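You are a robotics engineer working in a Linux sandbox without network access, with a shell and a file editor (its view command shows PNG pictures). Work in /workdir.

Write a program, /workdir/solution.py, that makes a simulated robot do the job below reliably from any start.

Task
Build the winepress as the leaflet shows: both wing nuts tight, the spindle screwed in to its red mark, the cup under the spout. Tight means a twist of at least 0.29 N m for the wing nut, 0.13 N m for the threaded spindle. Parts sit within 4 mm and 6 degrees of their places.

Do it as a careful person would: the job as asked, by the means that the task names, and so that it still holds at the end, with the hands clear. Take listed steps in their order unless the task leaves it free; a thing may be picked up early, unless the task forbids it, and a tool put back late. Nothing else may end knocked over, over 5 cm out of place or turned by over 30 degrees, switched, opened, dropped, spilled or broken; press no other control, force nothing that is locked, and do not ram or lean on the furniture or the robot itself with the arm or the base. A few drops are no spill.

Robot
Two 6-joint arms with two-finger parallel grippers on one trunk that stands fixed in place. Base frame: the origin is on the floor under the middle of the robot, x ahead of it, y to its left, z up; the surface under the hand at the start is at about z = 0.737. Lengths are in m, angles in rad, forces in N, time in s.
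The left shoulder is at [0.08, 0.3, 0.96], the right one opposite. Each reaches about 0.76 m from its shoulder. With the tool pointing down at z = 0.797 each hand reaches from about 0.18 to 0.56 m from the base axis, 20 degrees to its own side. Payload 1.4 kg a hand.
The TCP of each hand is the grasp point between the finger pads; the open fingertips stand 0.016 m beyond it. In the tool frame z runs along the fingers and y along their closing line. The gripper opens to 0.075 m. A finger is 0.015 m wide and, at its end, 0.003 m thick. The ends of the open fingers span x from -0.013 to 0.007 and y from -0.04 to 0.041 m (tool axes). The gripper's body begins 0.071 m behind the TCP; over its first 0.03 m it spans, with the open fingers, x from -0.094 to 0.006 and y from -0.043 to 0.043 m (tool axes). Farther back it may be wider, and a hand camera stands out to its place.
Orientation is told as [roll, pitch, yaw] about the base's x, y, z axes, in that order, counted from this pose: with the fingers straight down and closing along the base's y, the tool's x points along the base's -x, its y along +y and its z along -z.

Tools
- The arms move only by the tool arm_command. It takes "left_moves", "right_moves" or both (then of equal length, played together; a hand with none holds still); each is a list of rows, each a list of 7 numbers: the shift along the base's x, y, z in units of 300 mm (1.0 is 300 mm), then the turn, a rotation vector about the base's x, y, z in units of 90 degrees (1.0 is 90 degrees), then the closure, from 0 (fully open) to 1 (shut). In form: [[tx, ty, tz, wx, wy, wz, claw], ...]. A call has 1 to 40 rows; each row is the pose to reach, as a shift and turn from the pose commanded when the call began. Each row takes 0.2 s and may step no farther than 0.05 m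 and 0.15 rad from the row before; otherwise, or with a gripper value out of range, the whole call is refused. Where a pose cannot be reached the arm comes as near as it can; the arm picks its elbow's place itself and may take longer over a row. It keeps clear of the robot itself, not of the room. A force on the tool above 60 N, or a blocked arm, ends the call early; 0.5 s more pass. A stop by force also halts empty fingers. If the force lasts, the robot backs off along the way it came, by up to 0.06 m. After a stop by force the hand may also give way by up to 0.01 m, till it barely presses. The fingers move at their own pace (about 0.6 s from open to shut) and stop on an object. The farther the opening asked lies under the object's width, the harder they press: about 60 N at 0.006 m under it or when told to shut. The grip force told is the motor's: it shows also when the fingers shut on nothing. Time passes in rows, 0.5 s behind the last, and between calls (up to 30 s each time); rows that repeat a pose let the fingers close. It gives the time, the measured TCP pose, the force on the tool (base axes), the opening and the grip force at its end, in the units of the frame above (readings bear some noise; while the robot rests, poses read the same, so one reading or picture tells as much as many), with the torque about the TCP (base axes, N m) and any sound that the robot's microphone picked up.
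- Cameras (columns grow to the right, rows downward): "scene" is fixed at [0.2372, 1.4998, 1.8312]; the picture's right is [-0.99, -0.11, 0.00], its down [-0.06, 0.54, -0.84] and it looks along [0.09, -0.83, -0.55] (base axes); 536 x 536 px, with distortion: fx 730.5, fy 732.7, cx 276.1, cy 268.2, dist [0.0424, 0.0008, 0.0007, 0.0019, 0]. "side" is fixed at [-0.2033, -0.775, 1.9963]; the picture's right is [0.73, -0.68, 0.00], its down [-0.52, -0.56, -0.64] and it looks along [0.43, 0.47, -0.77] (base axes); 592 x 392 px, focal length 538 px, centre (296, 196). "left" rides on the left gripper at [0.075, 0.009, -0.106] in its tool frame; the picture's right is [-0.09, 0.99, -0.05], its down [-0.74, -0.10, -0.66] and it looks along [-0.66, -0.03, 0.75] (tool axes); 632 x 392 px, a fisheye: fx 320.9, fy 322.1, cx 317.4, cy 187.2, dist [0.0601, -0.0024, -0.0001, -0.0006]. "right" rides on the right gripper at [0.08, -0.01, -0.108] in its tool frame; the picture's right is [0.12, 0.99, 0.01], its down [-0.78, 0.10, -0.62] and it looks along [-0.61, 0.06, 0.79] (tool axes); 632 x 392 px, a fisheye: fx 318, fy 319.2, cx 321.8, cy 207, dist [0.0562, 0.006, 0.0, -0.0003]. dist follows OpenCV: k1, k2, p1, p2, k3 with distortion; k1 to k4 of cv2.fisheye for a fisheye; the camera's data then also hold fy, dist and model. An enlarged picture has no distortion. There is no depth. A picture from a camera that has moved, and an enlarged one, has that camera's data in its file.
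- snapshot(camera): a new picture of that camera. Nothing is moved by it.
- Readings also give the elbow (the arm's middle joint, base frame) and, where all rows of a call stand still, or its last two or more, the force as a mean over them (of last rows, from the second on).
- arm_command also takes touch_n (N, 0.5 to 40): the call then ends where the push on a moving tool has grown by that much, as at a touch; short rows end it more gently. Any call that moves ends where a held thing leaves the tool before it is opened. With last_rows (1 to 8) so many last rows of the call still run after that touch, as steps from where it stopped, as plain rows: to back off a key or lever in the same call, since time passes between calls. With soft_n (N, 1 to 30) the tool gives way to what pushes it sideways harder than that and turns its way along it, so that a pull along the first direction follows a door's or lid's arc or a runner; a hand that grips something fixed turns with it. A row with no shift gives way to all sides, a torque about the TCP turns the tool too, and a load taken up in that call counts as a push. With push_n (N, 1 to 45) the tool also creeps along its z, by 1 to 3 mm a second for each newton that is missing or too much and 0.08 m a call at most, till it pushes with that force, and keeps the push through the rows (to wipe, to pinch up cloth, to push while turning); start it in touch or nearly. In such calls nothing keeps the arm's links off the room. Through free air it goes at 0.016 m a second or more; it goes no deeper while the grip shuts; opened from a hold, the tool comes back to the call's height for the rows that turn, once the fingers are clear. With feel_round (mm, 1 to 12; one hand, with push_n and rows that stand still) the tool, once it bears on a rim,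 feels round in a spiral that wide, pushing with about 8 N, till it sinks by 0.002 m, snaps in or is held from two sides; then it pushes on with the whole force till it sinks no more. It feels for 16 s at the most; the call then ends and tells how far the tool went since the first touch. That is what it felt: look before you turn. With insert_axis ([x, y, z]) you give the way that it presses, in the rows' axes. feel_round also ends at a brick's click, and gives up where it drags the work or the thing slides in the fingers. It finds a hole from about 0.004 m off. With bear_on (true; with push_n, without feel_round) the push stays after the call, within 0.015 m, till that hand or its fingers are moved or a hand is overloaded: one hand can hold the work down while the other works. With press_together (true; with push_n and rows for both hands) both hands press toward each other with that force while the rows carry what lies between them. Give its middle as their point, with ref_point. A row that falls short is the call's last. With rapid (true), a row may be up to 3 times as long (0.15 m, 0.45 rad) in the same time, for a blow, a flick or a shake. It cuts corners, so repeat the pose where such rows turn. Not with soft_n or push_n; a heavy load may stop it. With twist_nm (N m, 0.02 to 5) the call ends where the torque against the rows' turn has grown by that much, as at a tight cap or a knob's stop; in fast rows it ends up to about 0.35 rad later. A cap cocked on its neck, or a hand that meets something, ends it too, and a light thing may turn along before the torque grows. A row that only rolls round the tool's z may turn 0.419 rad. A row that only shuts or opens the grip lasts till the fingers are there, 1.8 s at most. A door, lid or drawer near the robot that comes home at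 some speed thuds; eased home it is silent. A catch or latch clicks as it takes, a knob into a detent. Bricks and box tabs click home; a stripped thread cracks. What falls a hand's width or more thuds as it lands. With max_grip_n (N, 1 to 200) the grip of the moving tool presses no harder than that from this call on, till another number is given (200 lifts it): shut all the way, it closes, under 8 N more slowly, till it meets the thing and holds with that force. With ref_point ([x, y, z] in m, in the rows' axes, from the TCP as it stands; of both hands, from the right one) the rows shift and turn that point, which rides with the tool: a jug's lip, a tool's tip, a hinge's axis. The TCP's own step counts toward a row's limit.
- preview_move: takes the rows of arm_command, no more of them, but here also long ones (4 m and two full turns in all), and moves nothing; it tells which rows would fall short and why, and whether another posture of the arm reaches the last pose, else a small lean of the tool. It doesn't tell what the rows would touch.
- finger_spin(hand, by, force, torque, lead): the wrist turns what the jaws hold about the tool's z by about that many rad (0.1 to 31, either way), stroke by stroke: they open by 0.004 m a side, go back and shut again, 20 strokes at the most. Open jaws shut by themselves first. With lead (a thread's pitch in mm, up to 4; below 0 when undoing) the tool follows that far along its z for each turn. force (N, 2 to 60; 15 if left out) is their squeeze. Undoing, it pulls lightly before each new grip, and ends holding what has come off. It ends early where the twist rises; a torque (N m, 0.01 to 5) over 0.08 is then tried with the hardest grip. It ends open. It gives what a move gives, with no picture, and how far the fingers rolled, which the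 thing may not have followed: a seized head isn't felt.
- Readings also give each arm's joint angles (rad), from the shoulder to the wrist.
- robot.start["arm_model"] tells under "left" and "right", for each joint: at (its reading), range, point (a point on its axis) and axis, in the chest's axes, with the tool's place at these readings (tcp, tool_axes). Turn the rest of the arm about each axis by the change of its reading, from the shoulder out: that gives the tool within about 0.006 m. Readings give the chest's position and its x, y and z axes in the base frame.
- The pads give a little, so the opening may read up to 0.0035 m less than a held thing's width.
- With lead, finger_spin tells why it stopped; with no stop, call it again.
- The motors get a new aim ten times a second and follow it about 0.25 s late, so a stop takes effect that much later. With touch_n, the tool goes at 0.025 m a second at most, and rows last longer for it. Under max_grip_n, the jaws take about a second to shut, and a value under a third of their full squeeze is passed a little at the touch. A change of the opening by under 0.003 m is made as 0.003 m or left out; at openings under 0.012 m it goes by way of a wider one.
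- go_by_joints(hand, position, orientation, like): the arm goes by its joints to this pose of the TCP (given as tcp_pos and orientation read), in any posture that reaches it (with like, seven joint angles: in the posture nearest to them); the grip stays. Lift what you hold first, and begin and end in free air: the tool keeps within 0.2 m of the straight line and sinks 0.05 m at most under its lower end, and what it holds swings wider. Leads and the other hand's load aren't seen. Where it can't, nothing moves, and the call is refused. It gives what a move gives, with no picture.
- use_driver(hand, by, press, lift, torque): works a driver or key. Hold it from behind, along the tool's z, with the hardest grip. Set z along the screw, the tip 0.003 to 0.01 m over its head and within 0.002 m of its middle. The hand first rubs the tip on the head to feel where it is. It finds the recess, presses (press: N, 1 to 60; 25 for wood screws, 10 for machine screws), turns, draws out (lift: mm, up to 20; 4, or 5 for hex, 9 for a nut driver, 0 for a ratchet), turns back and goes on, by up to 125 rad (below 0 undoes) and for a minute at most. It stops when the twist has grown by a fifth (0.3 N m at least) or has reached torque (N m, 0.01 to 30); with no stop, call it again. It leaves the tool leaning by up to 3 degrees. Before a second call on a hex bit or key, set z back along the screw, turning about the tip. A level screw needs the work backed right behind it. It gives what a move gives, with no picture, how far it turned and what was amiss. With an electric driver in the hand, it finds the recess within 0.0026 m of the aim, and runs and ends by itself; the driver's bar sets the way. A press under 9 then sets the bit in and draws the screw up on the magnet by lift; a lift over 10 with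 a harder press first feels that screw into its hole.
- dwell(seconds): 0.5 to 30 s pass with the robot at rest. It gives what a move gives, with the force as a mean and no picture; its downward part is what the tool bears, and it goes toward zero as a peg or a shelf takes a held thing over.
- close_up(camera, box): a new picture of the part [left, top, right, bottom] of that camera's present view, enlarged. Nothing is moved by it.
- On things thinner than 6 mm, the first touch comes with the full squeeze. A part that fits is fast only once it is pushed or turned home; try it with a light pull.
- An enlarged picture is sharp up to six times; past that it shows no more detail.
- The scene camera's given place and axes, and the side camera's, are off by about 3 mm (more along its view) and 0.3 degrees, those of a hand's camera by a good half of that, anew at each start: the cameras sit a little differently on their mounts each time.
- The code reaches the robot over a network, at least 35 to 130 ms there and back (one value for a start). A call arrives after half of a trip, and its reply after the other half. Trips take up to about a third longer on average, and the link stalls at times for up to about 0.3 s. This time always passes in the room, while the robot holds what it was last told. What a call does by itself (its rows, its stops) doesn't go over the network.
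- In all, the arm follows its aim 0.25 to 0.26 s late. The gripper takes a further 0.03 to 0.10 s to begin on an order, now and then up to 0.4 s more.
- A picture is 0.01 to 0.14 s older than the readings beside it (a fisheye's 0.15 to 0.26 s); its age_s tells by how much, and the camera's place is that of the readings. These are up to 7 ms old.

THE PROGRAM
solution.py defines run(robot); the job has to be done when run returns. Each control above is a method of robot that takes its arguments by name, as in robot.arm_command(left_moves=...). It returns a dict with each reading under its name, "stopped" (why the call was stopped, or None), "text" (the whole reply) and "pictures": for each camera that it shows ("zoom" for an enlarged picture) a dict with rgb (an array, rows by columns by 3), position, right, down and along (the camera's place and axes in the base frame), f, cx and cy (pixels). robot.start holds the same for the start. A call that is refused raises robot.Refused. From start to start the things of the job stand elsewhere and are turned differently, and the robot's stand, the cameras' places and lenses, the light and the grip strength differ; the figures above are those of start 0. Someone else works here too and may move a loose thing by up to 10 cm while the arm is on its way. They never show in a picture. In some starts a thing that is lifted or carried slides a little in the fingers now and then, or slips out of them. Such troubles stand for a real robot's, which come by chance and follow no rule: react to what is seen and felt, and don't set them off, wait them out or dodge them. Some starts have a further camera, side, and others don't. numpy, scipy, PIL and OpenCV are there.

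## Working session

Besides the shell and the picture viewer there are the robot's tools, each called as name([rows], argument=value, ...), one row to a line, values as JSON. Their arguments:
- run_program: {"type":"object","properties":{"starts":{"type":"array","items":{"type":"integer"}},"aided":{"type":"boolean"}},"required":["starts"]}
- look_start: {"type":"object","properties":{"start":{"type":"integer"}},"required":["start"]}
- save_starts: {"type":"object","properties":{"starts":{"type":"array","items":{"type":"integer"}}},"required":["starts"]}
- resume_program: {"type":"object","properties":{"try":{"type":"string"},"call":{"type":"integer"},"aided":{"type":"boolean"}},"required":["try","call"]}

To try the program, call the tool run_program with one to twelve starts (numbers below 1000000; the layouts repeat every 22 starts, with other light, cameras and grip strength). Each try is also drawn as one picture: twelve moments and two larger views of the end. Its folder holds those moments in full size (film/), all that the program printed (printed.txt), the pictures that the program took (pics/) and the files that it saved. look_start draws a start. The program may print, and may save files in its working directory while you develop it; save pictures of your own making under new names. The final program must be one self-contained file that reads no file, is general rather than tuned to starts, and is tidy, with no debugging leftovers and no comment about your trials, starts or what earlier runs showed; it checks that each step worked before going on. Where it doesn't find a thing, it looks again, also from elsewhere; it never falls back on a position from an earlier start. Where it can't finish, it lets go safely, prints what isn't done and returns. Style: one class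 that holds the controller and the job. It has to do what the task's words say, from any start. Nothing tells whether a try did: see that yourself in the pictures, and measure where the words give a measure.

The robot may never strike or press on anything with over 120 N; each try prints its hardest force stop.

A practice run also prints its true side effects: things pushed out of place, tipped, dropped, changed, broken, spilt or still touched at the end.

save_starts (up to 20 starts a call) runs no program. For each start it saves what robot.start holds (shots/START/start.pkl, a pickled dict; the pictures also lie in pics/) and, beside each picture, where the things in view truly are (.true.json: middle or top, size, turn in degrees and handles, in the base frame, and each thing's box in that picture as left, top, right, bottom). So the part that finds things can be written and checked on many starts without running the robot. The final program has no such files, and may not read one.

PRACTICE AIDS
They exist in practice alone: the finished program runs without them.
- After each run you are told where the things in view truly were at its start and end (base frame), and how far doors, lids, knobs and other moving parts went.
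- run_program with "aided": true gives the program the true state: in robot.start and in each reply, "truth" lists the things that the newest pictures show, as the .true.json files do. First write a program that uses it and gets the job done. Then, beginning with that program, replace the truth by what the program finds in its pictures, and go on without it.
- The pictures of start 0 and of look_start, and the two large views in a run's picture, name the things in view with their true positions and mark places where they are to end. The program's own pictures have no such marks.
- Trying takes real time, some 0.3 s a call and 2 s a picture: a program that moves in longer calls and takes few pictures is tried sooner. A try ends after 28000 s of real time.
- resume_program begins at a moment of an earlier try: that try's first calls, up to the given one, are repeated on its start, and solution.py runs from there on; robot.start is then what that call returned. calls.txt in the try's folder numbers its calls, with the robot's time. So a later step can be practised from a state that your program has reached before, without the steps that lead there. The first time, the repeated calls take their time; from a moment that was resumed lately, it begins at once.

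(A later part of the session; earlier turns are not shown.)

```bash
cd /workdir; grep -v "^   leg" runs/057_start146/log.txt | cut -c1-210 | sed 's/foot ring.*beam/../' > tmp/l.txt; grep -n "^##" tmp/l.txt | head -20 | cut -c1-60 | tr '\n' ';'; echo; awk '/## set stave 1 /{f=1} f' tmp/l.txt | grep -B8 -A8 -m1 "FAIL"; echo ...; grep -B22 -A14 "FAIL: call 552" tmp/l.txt
```

```text
25:## set the foot ring real 237: call 66 t=116.3;44:## set stave 1 real 290: call 100 t=164.6;84:## set stave 2 real 396: call 176 t=256.7;89:## FAIL: call 183 t=275.6;108:## set stave 3 real 574: call 241 t=390.1;126:## set stave 4 real 622: call 274 t=439.4;153:## set stave 5 real 699: call 321 t=501.2;177:## set stave 6 real 761: call 365 t=554.5;214:## set stave 7 real 861: call 441 t=634.0;235:## set stave 8 real 910: call 481 t=678.4;268:## FAIL: call 552 t=771.6;289:## set stave 9 real 1252: call 622 t=906.7;291:## FAIL: call 622 t=906.7;294:## FAIL: call 652 t=987.2;297:## FAIL: call 682 t=1066.9;300:## FAIL: call 713 t=1150.5;304:## FAIL: call 743 t=1232.4;307:## FAIL: call 774 t=1314.4;309:## FAIL: call 800 t=1360.7;314:## FAIL: call 833 t=1483.0;
seat [0.3 0.1 0.0|0.3 -0.1 0.0]
  look176 r[0.5 -0.2 0.5|0.2 0.2 0.1] stav[0.2 -0.6 0.4|-0.4 -0.2 0.5] 74/60
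seat [-0.3 -0.1 0.3|-0.1 -0.1 -0.0]
## set stave 2 real 396: call 176 t=256.7
plan stave 3.7 right 90 70 8; 4.9 left 0 32 0;
  look181 r[3.3 -0.1 0.2|0.1 0.5 0.1] stav[0.3 0.0 0.2|-0.0 0.3 -0.1] rack[1.5 -0.8 0.1|0.1 0.1 -0.9] 66/64
  look183 r[4.8 1.2 1.1|-0.1 0.1 0.1] stav[0.0 0.0 0.0|0.0 0.0 0.0] rack[5.2 2.2 0.2|-0.4 0.1 1.3] 12/33 29/29 28/26
Trying to set stave 3: the stave is not where it was.
## FAIL: call 183 t=275.6
59 66 66 52 top ring 1.57 0 [0.657, 0.095, 0.743]; beam 1.44 0 [0.382, -0.402, 0.747]; plate 1.43 0 [0.631, 0.298, 0.764]; block 1.6 0 [0.316, -0.511, 0.753]; stave 1.14 1.05 [0.388, 0.186, 0.748]; wing nut 1.3
  look213 r[1.1 -0.8 -0.2|0.3 0.4 0.1] stav[-0.1 -0.1 -0.0|0.1 0.1 0.1] rack[-3.8 -3.3 -0.1|0.4 0.0 -1.4] 61/60
  look215 r[1.3 -0.4 -0.3|0.1 0.2 0.1] stav[0.1 -0.1 0.2|0.4 0.1 0.0] rack[-1.5 1.4 0.0|0.2 -0.0 -0.9] 66/52 29/44 51/51
closed 24.3 25.5 [0.7 0.5 -1.4|-0.0 0.2 0.1]
  look219 r[0.0 0.0 0.0|0.0 0.0 0.0] stav[-0.7 0.4 -0.2|0.6 1.0 -1.1] 68/68
in hand [0.3 -0.1 -1.1|0.7 -0.6 1.3]
  look225 r[-2.4 1.8 -1.3|-0.2 -0.2 -0.3] stav[-0.0 -1.2 0.1|-1.3 -0.3 2.2] foot[0.3 -0.1 -0.0|-0.0 0.0 -0.0] 72/57
line up [2.4 -0.8 -14.4|1.0 0.5 -2.8]
...
  look511 l[2.3 0.7 -1.0|-0.1 0.3 -0.2] stav[0.7 0.1 0.2|0.1 -0.2 -0.0] foot[-0.1 0.1 0.0|0.0 -0.0 -0.1] 62/56
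line up [2.4 0.1 2.5|0.1 -0.2 -0.4]
  look517 l[0.3 0.2 -0.4|-0.1 0.1 -0.0] stav[-0.1 -0.1 -0.2|-0.1 0.0 0.0] foot[0.1 -0.1 -0.0|0.0 -0.0 0.0] 60/56
line up [0.1 -1.0 -0.5|-0.1 -0.1 0.1]
seek [1.5 -0.0 -3.5|-0.1 -0.4 -0.3] [-0.4  2.3  3.8]
  look521 l[0.9 0.1 0.3|0.1 -0.0 0.1] stav[-0.2 0.0 0.1|0.1 0.1 -0.0] 61/56
seek [-0.1 0.1 -8.1|0.0 -0.1 -0.4] [ 3.8 -2.  -0.3]
  look524 l[-1.6 0.5 -0.5|-0.1 -0.2 -0.0] stav[-1.1 0.2 0.3|0.2 0.6 0.1] 57/54
seat [0.3 0.6 0.3|-0.0 0.3 0.0]
seat [0.3 0.6 0.3|-0.0 0.3 0.0]
  look529 l[0.2 -1.2 1.6|0.2 0.1 0.1] stav[-0.1 0.4 -0.2|0.4 0.8 0.5] 59/55
seat [-0.1 1.0 -0.2|0.2 0.9 -0.0]
plan stave 1.0 right 0 38 0; -;
  look534 r[-1.1 0.2 -2.6|0.4 0.6 0.0] stav[-0.0 -0.0 0.0|0.1 -0.4 0.4] 77/58
  look536 r[0.9 0.0 -0.8|0.1 0.2 -0.0] stav[-0.0 0.0 0.1|0.0 -0.4 0.2] 77/59
closed 9.0 9.8 [-0.1 0.5 -1.8|0.3 0.1 -0.1]
  look545 r[1.2 -0.1 1.4|-0.1 0.0 0.3] foot[0.0 0.2 0.0|-0.0 0.0 0.4] 65/48
  look546 r[0.0 0.0 0.0|0.0 0.0 0.0] stav[0.7 -0.4 1.1|0.3 1.9 -0.3] 74/74
in hand [-3.0 -0.2 -0.1|0.1 1.9 0.5]
  look550 r[-0.4 -0.1 -0.2|0.0 -0.1 -0.1] stav[-0.5 0.2 0.1|-0.0 -0.8 0.6] foot[0.4 0.3 -0.0|-0.0 0.0 0.4] 70/61
line up [32.2 -12.2 -8.4|-1.1 -0.8 -36.3]
Trying to set stave 9: the stave has turned in the fingers.
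## FAIL: call 552 t=771.6
  look556 r[-1.5 -0.9 0.1|0.1 -0.2 0.1] stav[0.4 -0.4 0.0|-0.1 0.4 -1.2] 79/60
17 rack 1.52 0 [0.434, 0.203, 0.745]; 69 64 59 67 62 66 58 65 56 top ring 1.55 0 [0.657, 0.095, 0.743]; beam 1.42 0 [0.381, -0.403, 0.747]; plate 1.44 0 [0.63, 0.297, 0.764]; block 1.6 0 [0.315, -0.512, 0.753];
stave 1.53 0 [0.507, -0.278, 0.771]; plan stave 0.9 right 0 43 0; -;
  look595 r[-0.8 -1.1 -0.1|0.2 -0.1 0.2] stav[0.1 -0.1 -0.0|-0.1 0.0 -0.7] 70/59
  look597 r[0.6 -0.1 0.2|-0.1 0.1 -0.0] stav[0.1 -0.1 0.1|-0.1 0.1 0.2] 77/59
closed 8.8 9.8 [0.1 0.4 -0.6|-0.0 -0.2 -0.0]
  look601 r[0.0 0.0 0.0|0.0 0.0 0.0] stav[0.2 -0.3 -0.7|0.1 -1.8 0.4] 79/79
in hand [1.5 0.0 -1.2|-0.4 -2.1 -0.4]
  look607 r[-0.2 0.6 0.7|0.0 -0.1 -0.3] stav[-2.5 0.1 0.9|-0.1 2.2 0.1] foot[0.1 -0.0 -0.0|-0.0 -0.0 0.0] 67/59
line up [4.0 -2.9 -11.9|-0.2 -2.3 -0.2]
  look610 r[0.5 -0.1 0.4|0.1 0.1 -0.1] stav[0.5 -0.0 -0.1|0.0 0.1 -0.1] foot[0.0 0.1 -0.0|-0.0 -0.0 -0.1] 71/60
line up [-0.1 0.2 0.8|-0.1 -0.1 -0.2]
seek [2.1 -0.7 -3.5|0.2 -0.2 0.2] [-1.3 -1.   5.3]
  look614 r[0.0 -1.0 0.1|0.2 -0.1 0.2] stav[-1.3 0.1 0.1|-0.0 0.9 0.4] 66/58
```

```bash
cd /workdir; ls; wc -l src/*.py; du -sh runs; ls runs | tail -10
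```

```text
dev
pics
runs
shots
solution.py
src
src_bak1
start0
state
tmp
    23 src/00_head.py
   259 src/10_geometry.py
   140 src/20_parts.py
   376 src/30_vision.py
   101 src/35_search.py
   224 src/40_arm.py
    93 src/45_grips.py
   209 src/50_motion.py
   316 src/60_seeing.py
   337 src/70_handling.py
   177 src/75_placing.py
   123 src/80_screwing.py
   140 src/90_job.py
  2518 total
4.1G	runs
056_start73
056_start74
057_start110
057_start121
057_start146
057_start91
057_start93
057_start94
057_start95
057_start96
```

```bash
cd /workdir; cat src/00_head.py src/10_geometry.py src/20_parts.py
```

```text
"""Builds the winepress."""
import collections
import contextlib
import dataclasses
import functools
import itertools
import math

import cv2
import numpy as np
from numpy.linalg import norm
from scipy.linalg import block_diag
from scipy.spatial.transform import Rotation

PI, DEG, MM = math.pi, math.pi / 180, 1e-3
UP = np.array([0.0, 0.0, 1.0])

# Typical colours of the materials; None where it depends on what lies behind.
COLOURS = {"unknown": None, "steel": (140, 137, 125), "green": (122, 143, 109), "red": (140, 50, 46),
           "mark": (200, 70, 45), "beech": (175, 140, 92), "rack": (160, 124, 74), "board": (140, 110, 70),
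           "cream": (197, 192, 172), "enamel": (120, 119, 109), "brass": (150, 120, 38), "black": (58, 57, 55),
           "paper": (206, 202, 190), "dark": (62, 61, 57)}
PAINT = {name: index for index, name in enumerate(COLOURS)}
# ---------------------------------------------------------------- poses

def rot(vector):
    """Rotation matrix of a rotation vector."""
    return cv2.Rodrigues(np.asarray(vector, float))[0]


def rotvec(matrix):
    """Rotation vector of a rotation matrix."""
    skew = np.array([matrix[2, 1] - matrix[1, 2], matrix[0, 2] - matrix[2, 0], matrix[1, 0] - matrix[0, 1]]) / 2
    sine, cosine = norm(skew), (matrix[0, 0] + matrix[1, 1] + matrix[2, 2] - 1) / 2
    if cosine < -0.99:
        return Rotation.from_matrix(matrix[:3, :3]).as_rotvec()
    return skew * (math.atan2(sine, cosine) / sine if sine > 1e-12 else 1.0)


def pose(at=(0, 0, 0), axes=None):
    """4x4 pose from a place and a rotation matrix."""
    result = np.eye(4)
    result[:3, 3] = at
    if axes is not None:
        result[:3, :3] = axes
    return result


def turn(x=0.0, y=0.0, z=0.0):
    """Pose that only turns, by a rotation vector."""
    return pose(axes=rot([x, y, z]))


def inv(frame):
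    return pose(-frame[:3, :3].T @ frame[:3, 3], frame[:3, :3].T)


def carry(frame, points):
    """Points given in a frame, expressed in the frame's parent."""
    return np.asarray(points) @ frame[:3, :3].T + frame[:3, 3]


def shifted(frame, by):
    return pose(frame[:3, 3] + by, frame[:3, :3])


def nudged(frame, twist):
    """The frame after a small shift and turn along its own axes."""
    return frame @ pose(twist[:3], rot(twist[3:]))


def offset(frame, other):
    """The shift and turn, in the frame's own axes, that lead to the other frame."""
    step = inv(frame) @ other
    return np.r_[step[:3, 3], rotvec(step)]


def swung(frame, point, angle):
    """The frame after a turn about the upright through a point."""
    return pose(point) @ turn(z=angle) @ pose(-point) @ frame


def line(first, last, step):
    """Poses from just after the first up to the last, at most a step (m) or a matching turn apart."""
    twist = offset(first, last)
    count = int(max(norm(twist[:3]) / step, norm(twist[3:]) / min(0.145, 8 * step))) + 1
    return [nudged(first, twist * (k + 1) / count) for k in range(count)]


def unit(vector):
    return vector / (norm(vector, axis=-1, keepdims=True) + 1e-12)


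def wrap(angle, period=2 * PI):
    return (angle + period / 2) % period - period / 2


def heading(vector):
    return math.atan2(vector[1], vector[0])


# ---------------------------------------------------------------- shapes (in millimetres)

class Solid:
    """A convex piece of a shape, or a hole in it: bounding planes and sampled sharp edges."""

    def __init__(self, colour, foot, head, z0, z1, frame=None, radii=None, rims=(True, True)):
        self.colour, self.radii, self.span = colour, radii, (z0, z1)
        self.frame = np.eye(4) if frame is None else frame
        low, high = np.c_[foot, np.full(len(foot), z0)], np.c_[head, np.full(len(head), z1)]
        sides = unit(np.cross(np.roll(low, -1, 0) - low, high - low))
        self.normals = np.r_[sides, [-UP, UP]] @ self.frame[:3, :3].T
        self.levels = np.sum(self.normals * carry(self.frame, np.r_[low, low[:1], high[:1]]), 1)
        self.corners = carry(self.frame, np.r_[low, high])
        edges = [np.zeros((0, 6))]
        for ring, sharp in zip((low, high), rims):
            if sharp and radii:
                edges.append(self.circle(norm(ring[0, :2]), ring[0, 2]))
            elif sharp:
                edges += map(self.line, ring, np.roll(ring, -1, 0))
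        if not radii:
            edges += map(self.line, low, high)
        self.edges = self.placed(np.vstack(edges))

    @staticmethod
    def line(first, last):
        length = norm(last - first)
        count = int(1.73 * length ** 0.6) + 1
        parts = (np.arange(count)[:, None] + 0.5) / count
        return np.c_[first + parts * (last - first), np.tile(unit(last - first), (count, 1))]

    @staticmethod
    def circle(radius, z):
        angle = np.linspace(0, 2 * PI, int(9.7 * radius ** 0.6), endpoint=False)
        cos, sin, zero = np.cos(angle), np.sin(angle), 0 * angle
        return np.c_[radius * cos, radius * sin, zero + z, -sin, cos, zero]

    def placed(self, edges):
        return np.c_[carry(self.frame, edges[:, :3]), edges[:, 3:] @ self.frame[:3, :3].T]

    def contour(self, eye):
        """Points and directions of the two lines at which a round side turns away from the eye."""
        eye = carry(inv(self.frame), eye)
        (r0, r1), (z0, z1) = self.radii, self.span
        cosine = (r0 + (r1 - r0) * (eye[2] - z0) / (z1 - z0)) / (norm(eye[:2]) + 1e-9)
        if abs(cosine) > 0.95 or z1 - z0 < 2:
            return np.zeros((0, 6))
        lines = []
        for angle in heading(eye) + np.array([1, -1]) * math.acos(cosine):
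            out = np.array([math.cos(angle), math.sin(angle), 0])
            lines.append(self.line(r0 * out + z0 * UP, r1 * out + z1 * UP))
        return self.placed(np.vstack(lines))


def rectangle(x, y):
    """Corners of a rectangle; x and y are each a half width or a pair of bounds."""
    (x0, x1), (y0, y1) = [(-side, side) if np.isscalar(side) else sorted(side) for side in (x, y)]
    return [(x0, y0), (x1, y0), (x1, y1), (x0, y1)]


def box(colour, x, y, z, frame=None, **more):
    return Solid(colour, rectangle(x, y), rectangle(x, y), *z, frame, **more)


def rod(colour, radius, z, frame=None, **more):
    """A cylinder, or with two radii a cone, along z."""
    radii = (radius, radius) if np.isscalar(radius) else radius
    angle = np.linspace(0, 2 * PI, 12 if radii[0] < 15 else 36, endpoint=False)
    circle = np.c_[np.cos(angle), np.sin(angle)]
    return Solid(colour, radii[0] * circle, radii[1] * circle, *z, frame, radii, **more)


class Shape:
    """A union of convex solids, less holes."""

    def __init__(self, solids, holes=()):
        self.solids, self.holes = list(solids), list(holes)
        pieces = self.solids + self.holes
        self.normals = np.vstack([piece.normals for piece in pieces]).astype(np.float32)
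        self.levels = np.concatenate([piece.levels for piece in pieces]).astype(np.float32)
        self.firsts = np.cumsum([0] + [len(piece.levels) for piece in pieces[:-1]])
        self.outward = np.concatenate([np.full(len(piece.levels), 1 if piece in self.solids else -1, np.float32)
                                       for piece in pieces])
        self.colours = np.array([PAINT[solid.colour] for solid in self.solids])
        self.edges = np.vstack([piece.edges for piece in pieces])
        self.corners = np.vstack([solid.corners for solid in self.solids])
        skin = np.vstack([np.linspace(*np.split(solid.corners, 2), 7).reshape(-1, 3) for solid in self.solids]
                         + [solid.edges[:, :3] for solid in self.solids])
        self.skin = skin[np.unique(np.round(skin / 12), axis=0, return_index=True)[1]]
        self.low, self.high = self.corners.min(0), self.corners.max(0)
        self.middle = (self.low + self.high) / 2
        self.radius = norm(self.corners - self.middle, axis=1).max()

    def cast(self, eye, rays, shrink):
        """For each ray: how far it goes to the surface, the colour there and which face it meets."""
        room = self.levels - shrink * self.outward - self.normals @ eye.astype(np.float32)
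        rate = rays.astype(np.float32) @ self.normals.T
        rate[rate == 0] = 1e-9
        reach = room / rate
        fronts = np.where(rate < 0, reach, -np.inf)
        enter = np.maximum.reduceat(fronts, self.firsts, 1)
        leave = np.minimum.reduceat(np.where(rate > 0, reach, np.inf), self.firsts, 1)
        count = len(self.solids)
        hit = enter[:, :count]
        for hole in range(count, len(self.firsts)):
            hit = np.where((enter[:, [hole]] <= hit + 0.02) & (hit < leave[:, [hole]]), leave[:, [hole]], hit)
        hit = np.where((hit < leave[:, :count] - 0.02) & (hit > 0), hit, np.inf)
        depth = hit.min(1)
        face = np.abs(reach - np.minimum(depth, 1e9)[:, None]).argmin(1)
        return depth, self.colours[hit.argmin(1)], self.normals[face] * self.outward[face, None]

    def distance(self, points):
        """A lower bound of each point's distance from the shape; negative inside."""
        beyond = points.astype(np.float32) @ self.normals.T - self.levels
        beyond[:, (self.outward < 0) & (np.abs(self.normals[:, 2]) > 0.99)] = -np.inf  # holes count as open at both ends
        outside = np.maximum.reduceat(beyond, self.firsts, 1)
        nearest = outside[:, :len(self.solids)].min(1)
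        return np.maximum(nearest, -outside[:, len(self.solids):].min(1)) if self.holes else nearest


class Body:
    """Something with a pose, given in the frame of its parent if it has one."""

    def __init__(self, name, shape=None, local=None, parent=None, scale=MM):
        self.name, self.shape, self.parent, self.scale = name, shape, parent, scale
        self.local = np.eye(4) if local is None else local

    @property
    def pose(self):
        return self.local if self.parent is None else self.parent.pose @ self.local

    @property
    def at(self):
        return self.pose[:3, 3]

    @property
    def middle(self):
        return self.point(self.shape.middle)

    @property
    def radius(self):
        return self.shape.radius * self.scale

    def point(self, millimetres):
        return carry(self.pose, np.asarray(millimetres) * self.scale)

    def spot(self, x, y, z, yaw=0.0):
        """A frame that is fixed to the body, at a place given in its millimetres."""
        return Body("spot", None, pose(np.array([x, y, z]) * self.scale) @ turn(z=yaw), self)

    def attach(self, parent):
        """Changes the parent and keeps the place."""
        self.local = self.pose if parent is None else inv(parent.pose) @ self.pose
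        self.parent = parent

    def skin(self, frame):
        """Points all over the body, if it stood at the frame."""
        return carry(frame, self.shape.skin * self.scale)

    def distance(self, points, within=0.06):
        """How far points are from the body; beyond the given distance only from the box around it."""
        local = carry(inv(self.pose), points) / self.scale
        result = np.maximum(self.shape.low - local, local - self.shape.high).max(1)
        near = result * self.scale < within
        if near.any():
            result[near] = self.shape.distance(local[near])
        return result * self.scale


def cast(bodies, eye, rays, shrink=0.0):
    """What rays from the eye meet first: depth, index of the colour and surface normal."""
    depth, colour, normal = np.full(len(rays), np.inf), np.zeros(len(rays), int), np.zeros((len(rays), 3))
    for body in bodies:
        aimed = np.flatnonzero(norm(np.cross(rays, body.middle - eye), axis=1) < body.radius)
        if len(aimed):
            frame = body.pose
            far, paint, facing = body.shape.cast(carry(inv(frame), eye) / body.scale,
                                                 rays[aimed] @ frame[:3, :3], shrink)
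            first = far * body.scale < depth[aimed]
            depth[aimed[first]], colour[aimed[first]] = far[first] * body.scale, paint[first]
            normal[aimed[first]] = facing[first] @ frame[:3, :3].T
    return depth, colour, normal
# ---------------------------------------------------------------- the kit (in millimetres, at its nominal size)

BOARD_TOP, TRAY_TOP, SHOULDER, STUD_TOP, POST_Y, CUP_X = 11.5, 61.8, 185.0, 211.5, 92.0, -122.0
SLOT_RADIUS, SLOT_FLOOR, FOOT_HEIGHT, STAVE_LENGTH = 56.0, 4.0, 18.0, 75.0
CONE_TOP, TOP_HEIGHT, GROOVE = 84.0, 15.2, 9.0
STAVE_TOP = TRAY_TOP + SLOT_FLOOR + STAVE_LENGTH
BEAM_HEIGHT, BUSH_TOP, RED_MARK, HANDLE_Z, NUT_FOOT = 13.7, 23.8, 25.0, 94.0, 8.8
BENCH = np.array([[-270, -645], [455, 645]])  # the most that the table top reaches out from the press that is screwed to it
RACK_PLACES = [(x, y, 6.0) for x in (-30, 30) for y in (-90, -45, 0, 45, 90)]
TOP_RIM, NO_RIMS = {"rims": (False, True)}, {"rims": (False, False)}


def press_shape():
    """Board, tray and posts. The origin is on the table, under the middle of the tray; the spout points to -x."""
    solids = [box("board", (-159.5, 93.8), 134.3, (0, BOARD_TOP)),
              rod("board", 26.3, (0, BOARD_TOP + 0.2), pose((CUP_X, 0, 0)), **TOP_RIM),
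              rod("cream", 29.2, (0, BOARD_TOP + 0.1), pose((CUP_X, 0, 0)), **TOP_RIM),
              box("cream", 85, 125, (58, TRAY_TOP), rims=(True, False)),
              box("cream", (81.5, 85), 125, (TRAY_TOP, 70), **TOP_RIM),
              box("cream", (-105.8, -85), 11.2, (58, TRAY_TOP))]
    for side in (1, -1):
        post = pose((0, side * POST_Y, 0))
        solids += [box("cream", 85, (side * 121.5, side * 125), (TRAY_TOP, 70), **TOP_RIM),
                   box("cream", (-85, -81.5), (side * 11.2, side * 125), (TRAY_TOP, 70), **TOP_RIM),
                   box("cream", (-105.8, -81.5), (side * 7.8, side * 11.2), (TRAY_TOP, 70), **TOP_RIM),
                   rod("steel", 10, (TRAY_TOP, 74), post, rims=(True, False)),
                   rod("steel", (10, 6), (74, 84), post, **NO_RIMS),
                   rod("steel", 6, (84, SHOULDER), post, **TOP_RIM),
                   rod("steel", 3.9, (SHOULDER, STUD_TOP), post, **TOP_RIM)]
        solids += [rod("red", (11.5, 8), (BOARD_TOP, 58), pose((x, side * 105, 0))) for x in (65, -65)]
        solids += [rod("steel", 5.3, (BOARD_TOP, 15.3), pose((x, side * 120, 0)), **TOP_RIM) for x in (-145.2, -100.2)]
    return Shape(solids)


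def slot_frame(index):
    """A slot's floor in the foot ring: x runs along the slot, y outward."""
    return turn(z=index * 36 * DEG) @ pose((0, SLOT_RADIUS, SLOT_FLOOR))


def foot_shape():
    solids = [rod("red", 68.6, (0, FOOT_HEIGHT))]
    for end in (1, -1):
        solids += [box("red", (end * 64, end * 100.7), (side * 11.1, side * 16.8), (0, 11.7)) for side in (1, -1)]
        solids.append(box("red", (end * 64, end * 81), 11.1, (0, 11.7)))
    slots = [box("red", 13.3, 5.3, (0, FOOT_HEIGHT - SLOT_FLOOR), slot_frame(k), **TOP_RIM) for k in range(10)]
    return Shape(solids, [rod("red", 46.3, (0, FOOT_HEIGHT))] + slots)


def nut_shape():
    wing = [(6.5, 4), (14.2, 6), (20.8, 14), (20.8, 18.8), (18, 22), (13, 21.5), (6.5, 12)]
    wings = [Solid("brass", wing, wing, -2, 2, turn(z=angle) @ turn(x=PI / 2)) for angle in (0, PI)]
    return Shape([rod("brass", (NUT_FOOT, 7), (0, 12.5))] + wings, [rod("brass", 4.1, (0, 12.5))])


def spindle_shape():
    return Shape([rod("steel", 5.85, (0, RED_MARK), rims=(True, False)), rod("mark", 6, (RED_MARK, 29.8)),
                  rod("steel", 5.85, (29.8, 85), **NO_RIMS), rod("steel", 10, (85, 101.3)),
                  rod("black", 5.8, (-28.2, 28.2), pose((0, 0, HANDLE_Z)) @ turn(y=PI / 2))])


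SHAPES = {
    "press": press_shape(), "foot ring": foot_shape(), "wing nut": nut_shape(), "spindle": spindle_shape(),
    "stave": Shape([box("beech", 13, 5, (0.4, STAVE_LENGTH - 0.4))]),
    "rack": Shape([box("rack", 55, 112, (0, 20))],
                  [box("rack", 14, 6, (0, 14), pose(place), **TOP_RIM) for place in RACK_PLACES]),
    "full rack": Shape([box("rack", 55, 112, (0, 20))]
                       + [box("beech", 13, 5, (0, STAVE_LENGTH), pose(place), **TOP_RIM) for place in RACK_PLACES]),
    "top ring": Shape([rod("red", 68.5, (0, 15.2))], [rod("red", 46.4, (0, 15.2))]),
    "plate": Shape([rod("beech", 43.9, (0, 15.5)), rod("steel", 12.9, (15.5, 58))]),
    "beam": Shape([box("red", 107.9, 13.9, (0, 13.6)), rod("brass", 13.3, (13.6, 23.8))],
                  [rod("red", 7.6, (0, 23.8))] + [rod("red", 4.4, (0, 13.6), pose((x, 0, 0))) for x in (POST_Y, -POST_Y)]),
    "cup": Shape([rod("enamel", (23.9, 26), (0, 41.6))], [rod("enamel", 23.8, (3, 41.6), **TOP_RIM)]),
    "block": Shape([box("rack", 28, 28, (0, 36))]),
    "leaflet": Shape([Solid("paper", *[[(0, 0), (215, 0), (160, 278)]] * 2, -223, 223, turn(x=PI / 2))]),
    "table": Shape([box("green", (-260, 400), 640, (-30, 0))]),
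    "trunk": Shape([box("dark", (-200, 178), 450, (-900, -97)), rod("dark", 50, (-110, 900), pose((-50, 0, 0)))]
                   + [rod("dark", 68, (-110, 50), pose((60, y, 0))) for y in (300, -300)]),
}

COUNTS = {"stave": 10, "wing nut": 2}

# How a part may be tipped (degrees about x and y) as it lies on the table, and over how much of a turn to look for it.
TIPPED = {"wing nut": [(98, 0), (116, 0), (0, 0)], "spindle": [(87.3, 0)], "stave": [(90, 0), (0, 90), (0, 0)],
          "block": [(0, 0), (90, 0)]}
FALLEN = {"beam": [(90, 0)], "cup": [(87, 0)], "plate": [(126, 0)]}
PERIOD = {"press": PI / 2, "leaflet": PI / 2, "top ring": 0, "plate": 0, "cup": 0, "wing nut": 2 * PI, "spindle": 2 * PI}


def rests(name, scale, fallen=False):
    """The poses in which a part may lie on the table with its middle over the origin."""
    for x, y in TIPPED.get(name, [(0, 0)]) + FALLEN.get(name, []) * fallen:
        frame = turn(x * DEG, y * DEG)
        middle = carry(frame, SHAPES[name].middle) * (name != "leaflet")
        yield shifted(frame, -scale * np.r_[middle[:2], carry(frame, SHAPES[name].corners)[:, 2].min()])


def slant(frame, rest):
    """About how far (rad) a part's pose is tipped from one in which it may lie."""
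    return norm(np.abs(frame[2, :3]) - np.abs(rest[2, :3]))


# ---------------------------------------------------------------- the gripper (in millimetres, tool axes)

# Sections of a finger: z, its span along x, and how far its inner and outer faces lie beyond the opening.
FINGER = [(16, -5, 4.9, 0, 2.9), (-9, -28, 5.2, 0.6, 7.1), (-42, -57.5, 5.6, 2.7, 20.2), (-54, -80, 5.8, 3.4, 24.8),
          (-66, -94, 6, 4, 26)]


def finger_solids(opening, sections=FINGER):
    solids = []
    for side in (1, -1):
        cuts = [rectangle((x0, x1), (side * (opening / 2 + inner), side * (opening / 2 + outer)))
                for _, x0, x1, inner, outer in sections]
        solids += [Solid("dark", cuts[k + 1], cuts[k], sections[k + 1][0], sections[k][0], rims=(False, k == 0))
                   for k in range(len(sections) - 1)]
    return solids


@functools.lru_cache(None)
def gripper_shape(opening):
    return Shape(finger_solids(opening) + [box("dark", (-94, 6), 43, (-87, -66)),
                                           rod("dark", 29, (-200, -87), pose((-44, 0, 0)))])


@functools.lru_cache(None)
def gripper_balls(opening):
    """Balls (x, y, z, radius; in metres) that fill the gripper."""
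    balls, sections = [], np.array(FINGER[::-1])
    for z in (14.6, 10.5, 6, 0, -8, -18, -32, -52):
        x0, x1, inner, outer = [np.interp(z, sections[:, 0], column) for column in sections[:, 1:].T]
        radius = (outer - inner) / 2
        balls += [(x, side * (opening / 2 + inner + radius), z, radius)
                  for x in np.linspace(x0 + radius, x1 - radius, 4) for side in (1, -1)]
    for z in range(-60, -20, 6):  # the outer edges on the camera's side
        _, x1, _, outer = [np.interp(z, sections[:, 0], column) for column in sections[:, 1:].T]
        balls += [(x1 - 2, side * (opening / 2 + outer - 2), z, 2) for side in (1, -1)]
    balls += [(-85, side * (opening / 2 + 13), -64, 11) for side in (1, -1)]
    balls += [(x, y, -76, 14) for x in (-82, -56, -30, -6) for y in (-31, 0, 31)]
    balls += [(-44, 0, z, 32) for z in (-105, -140, -175)] + [(-78, 0, -100, 17)]
    return np.array(balls) * MM
```

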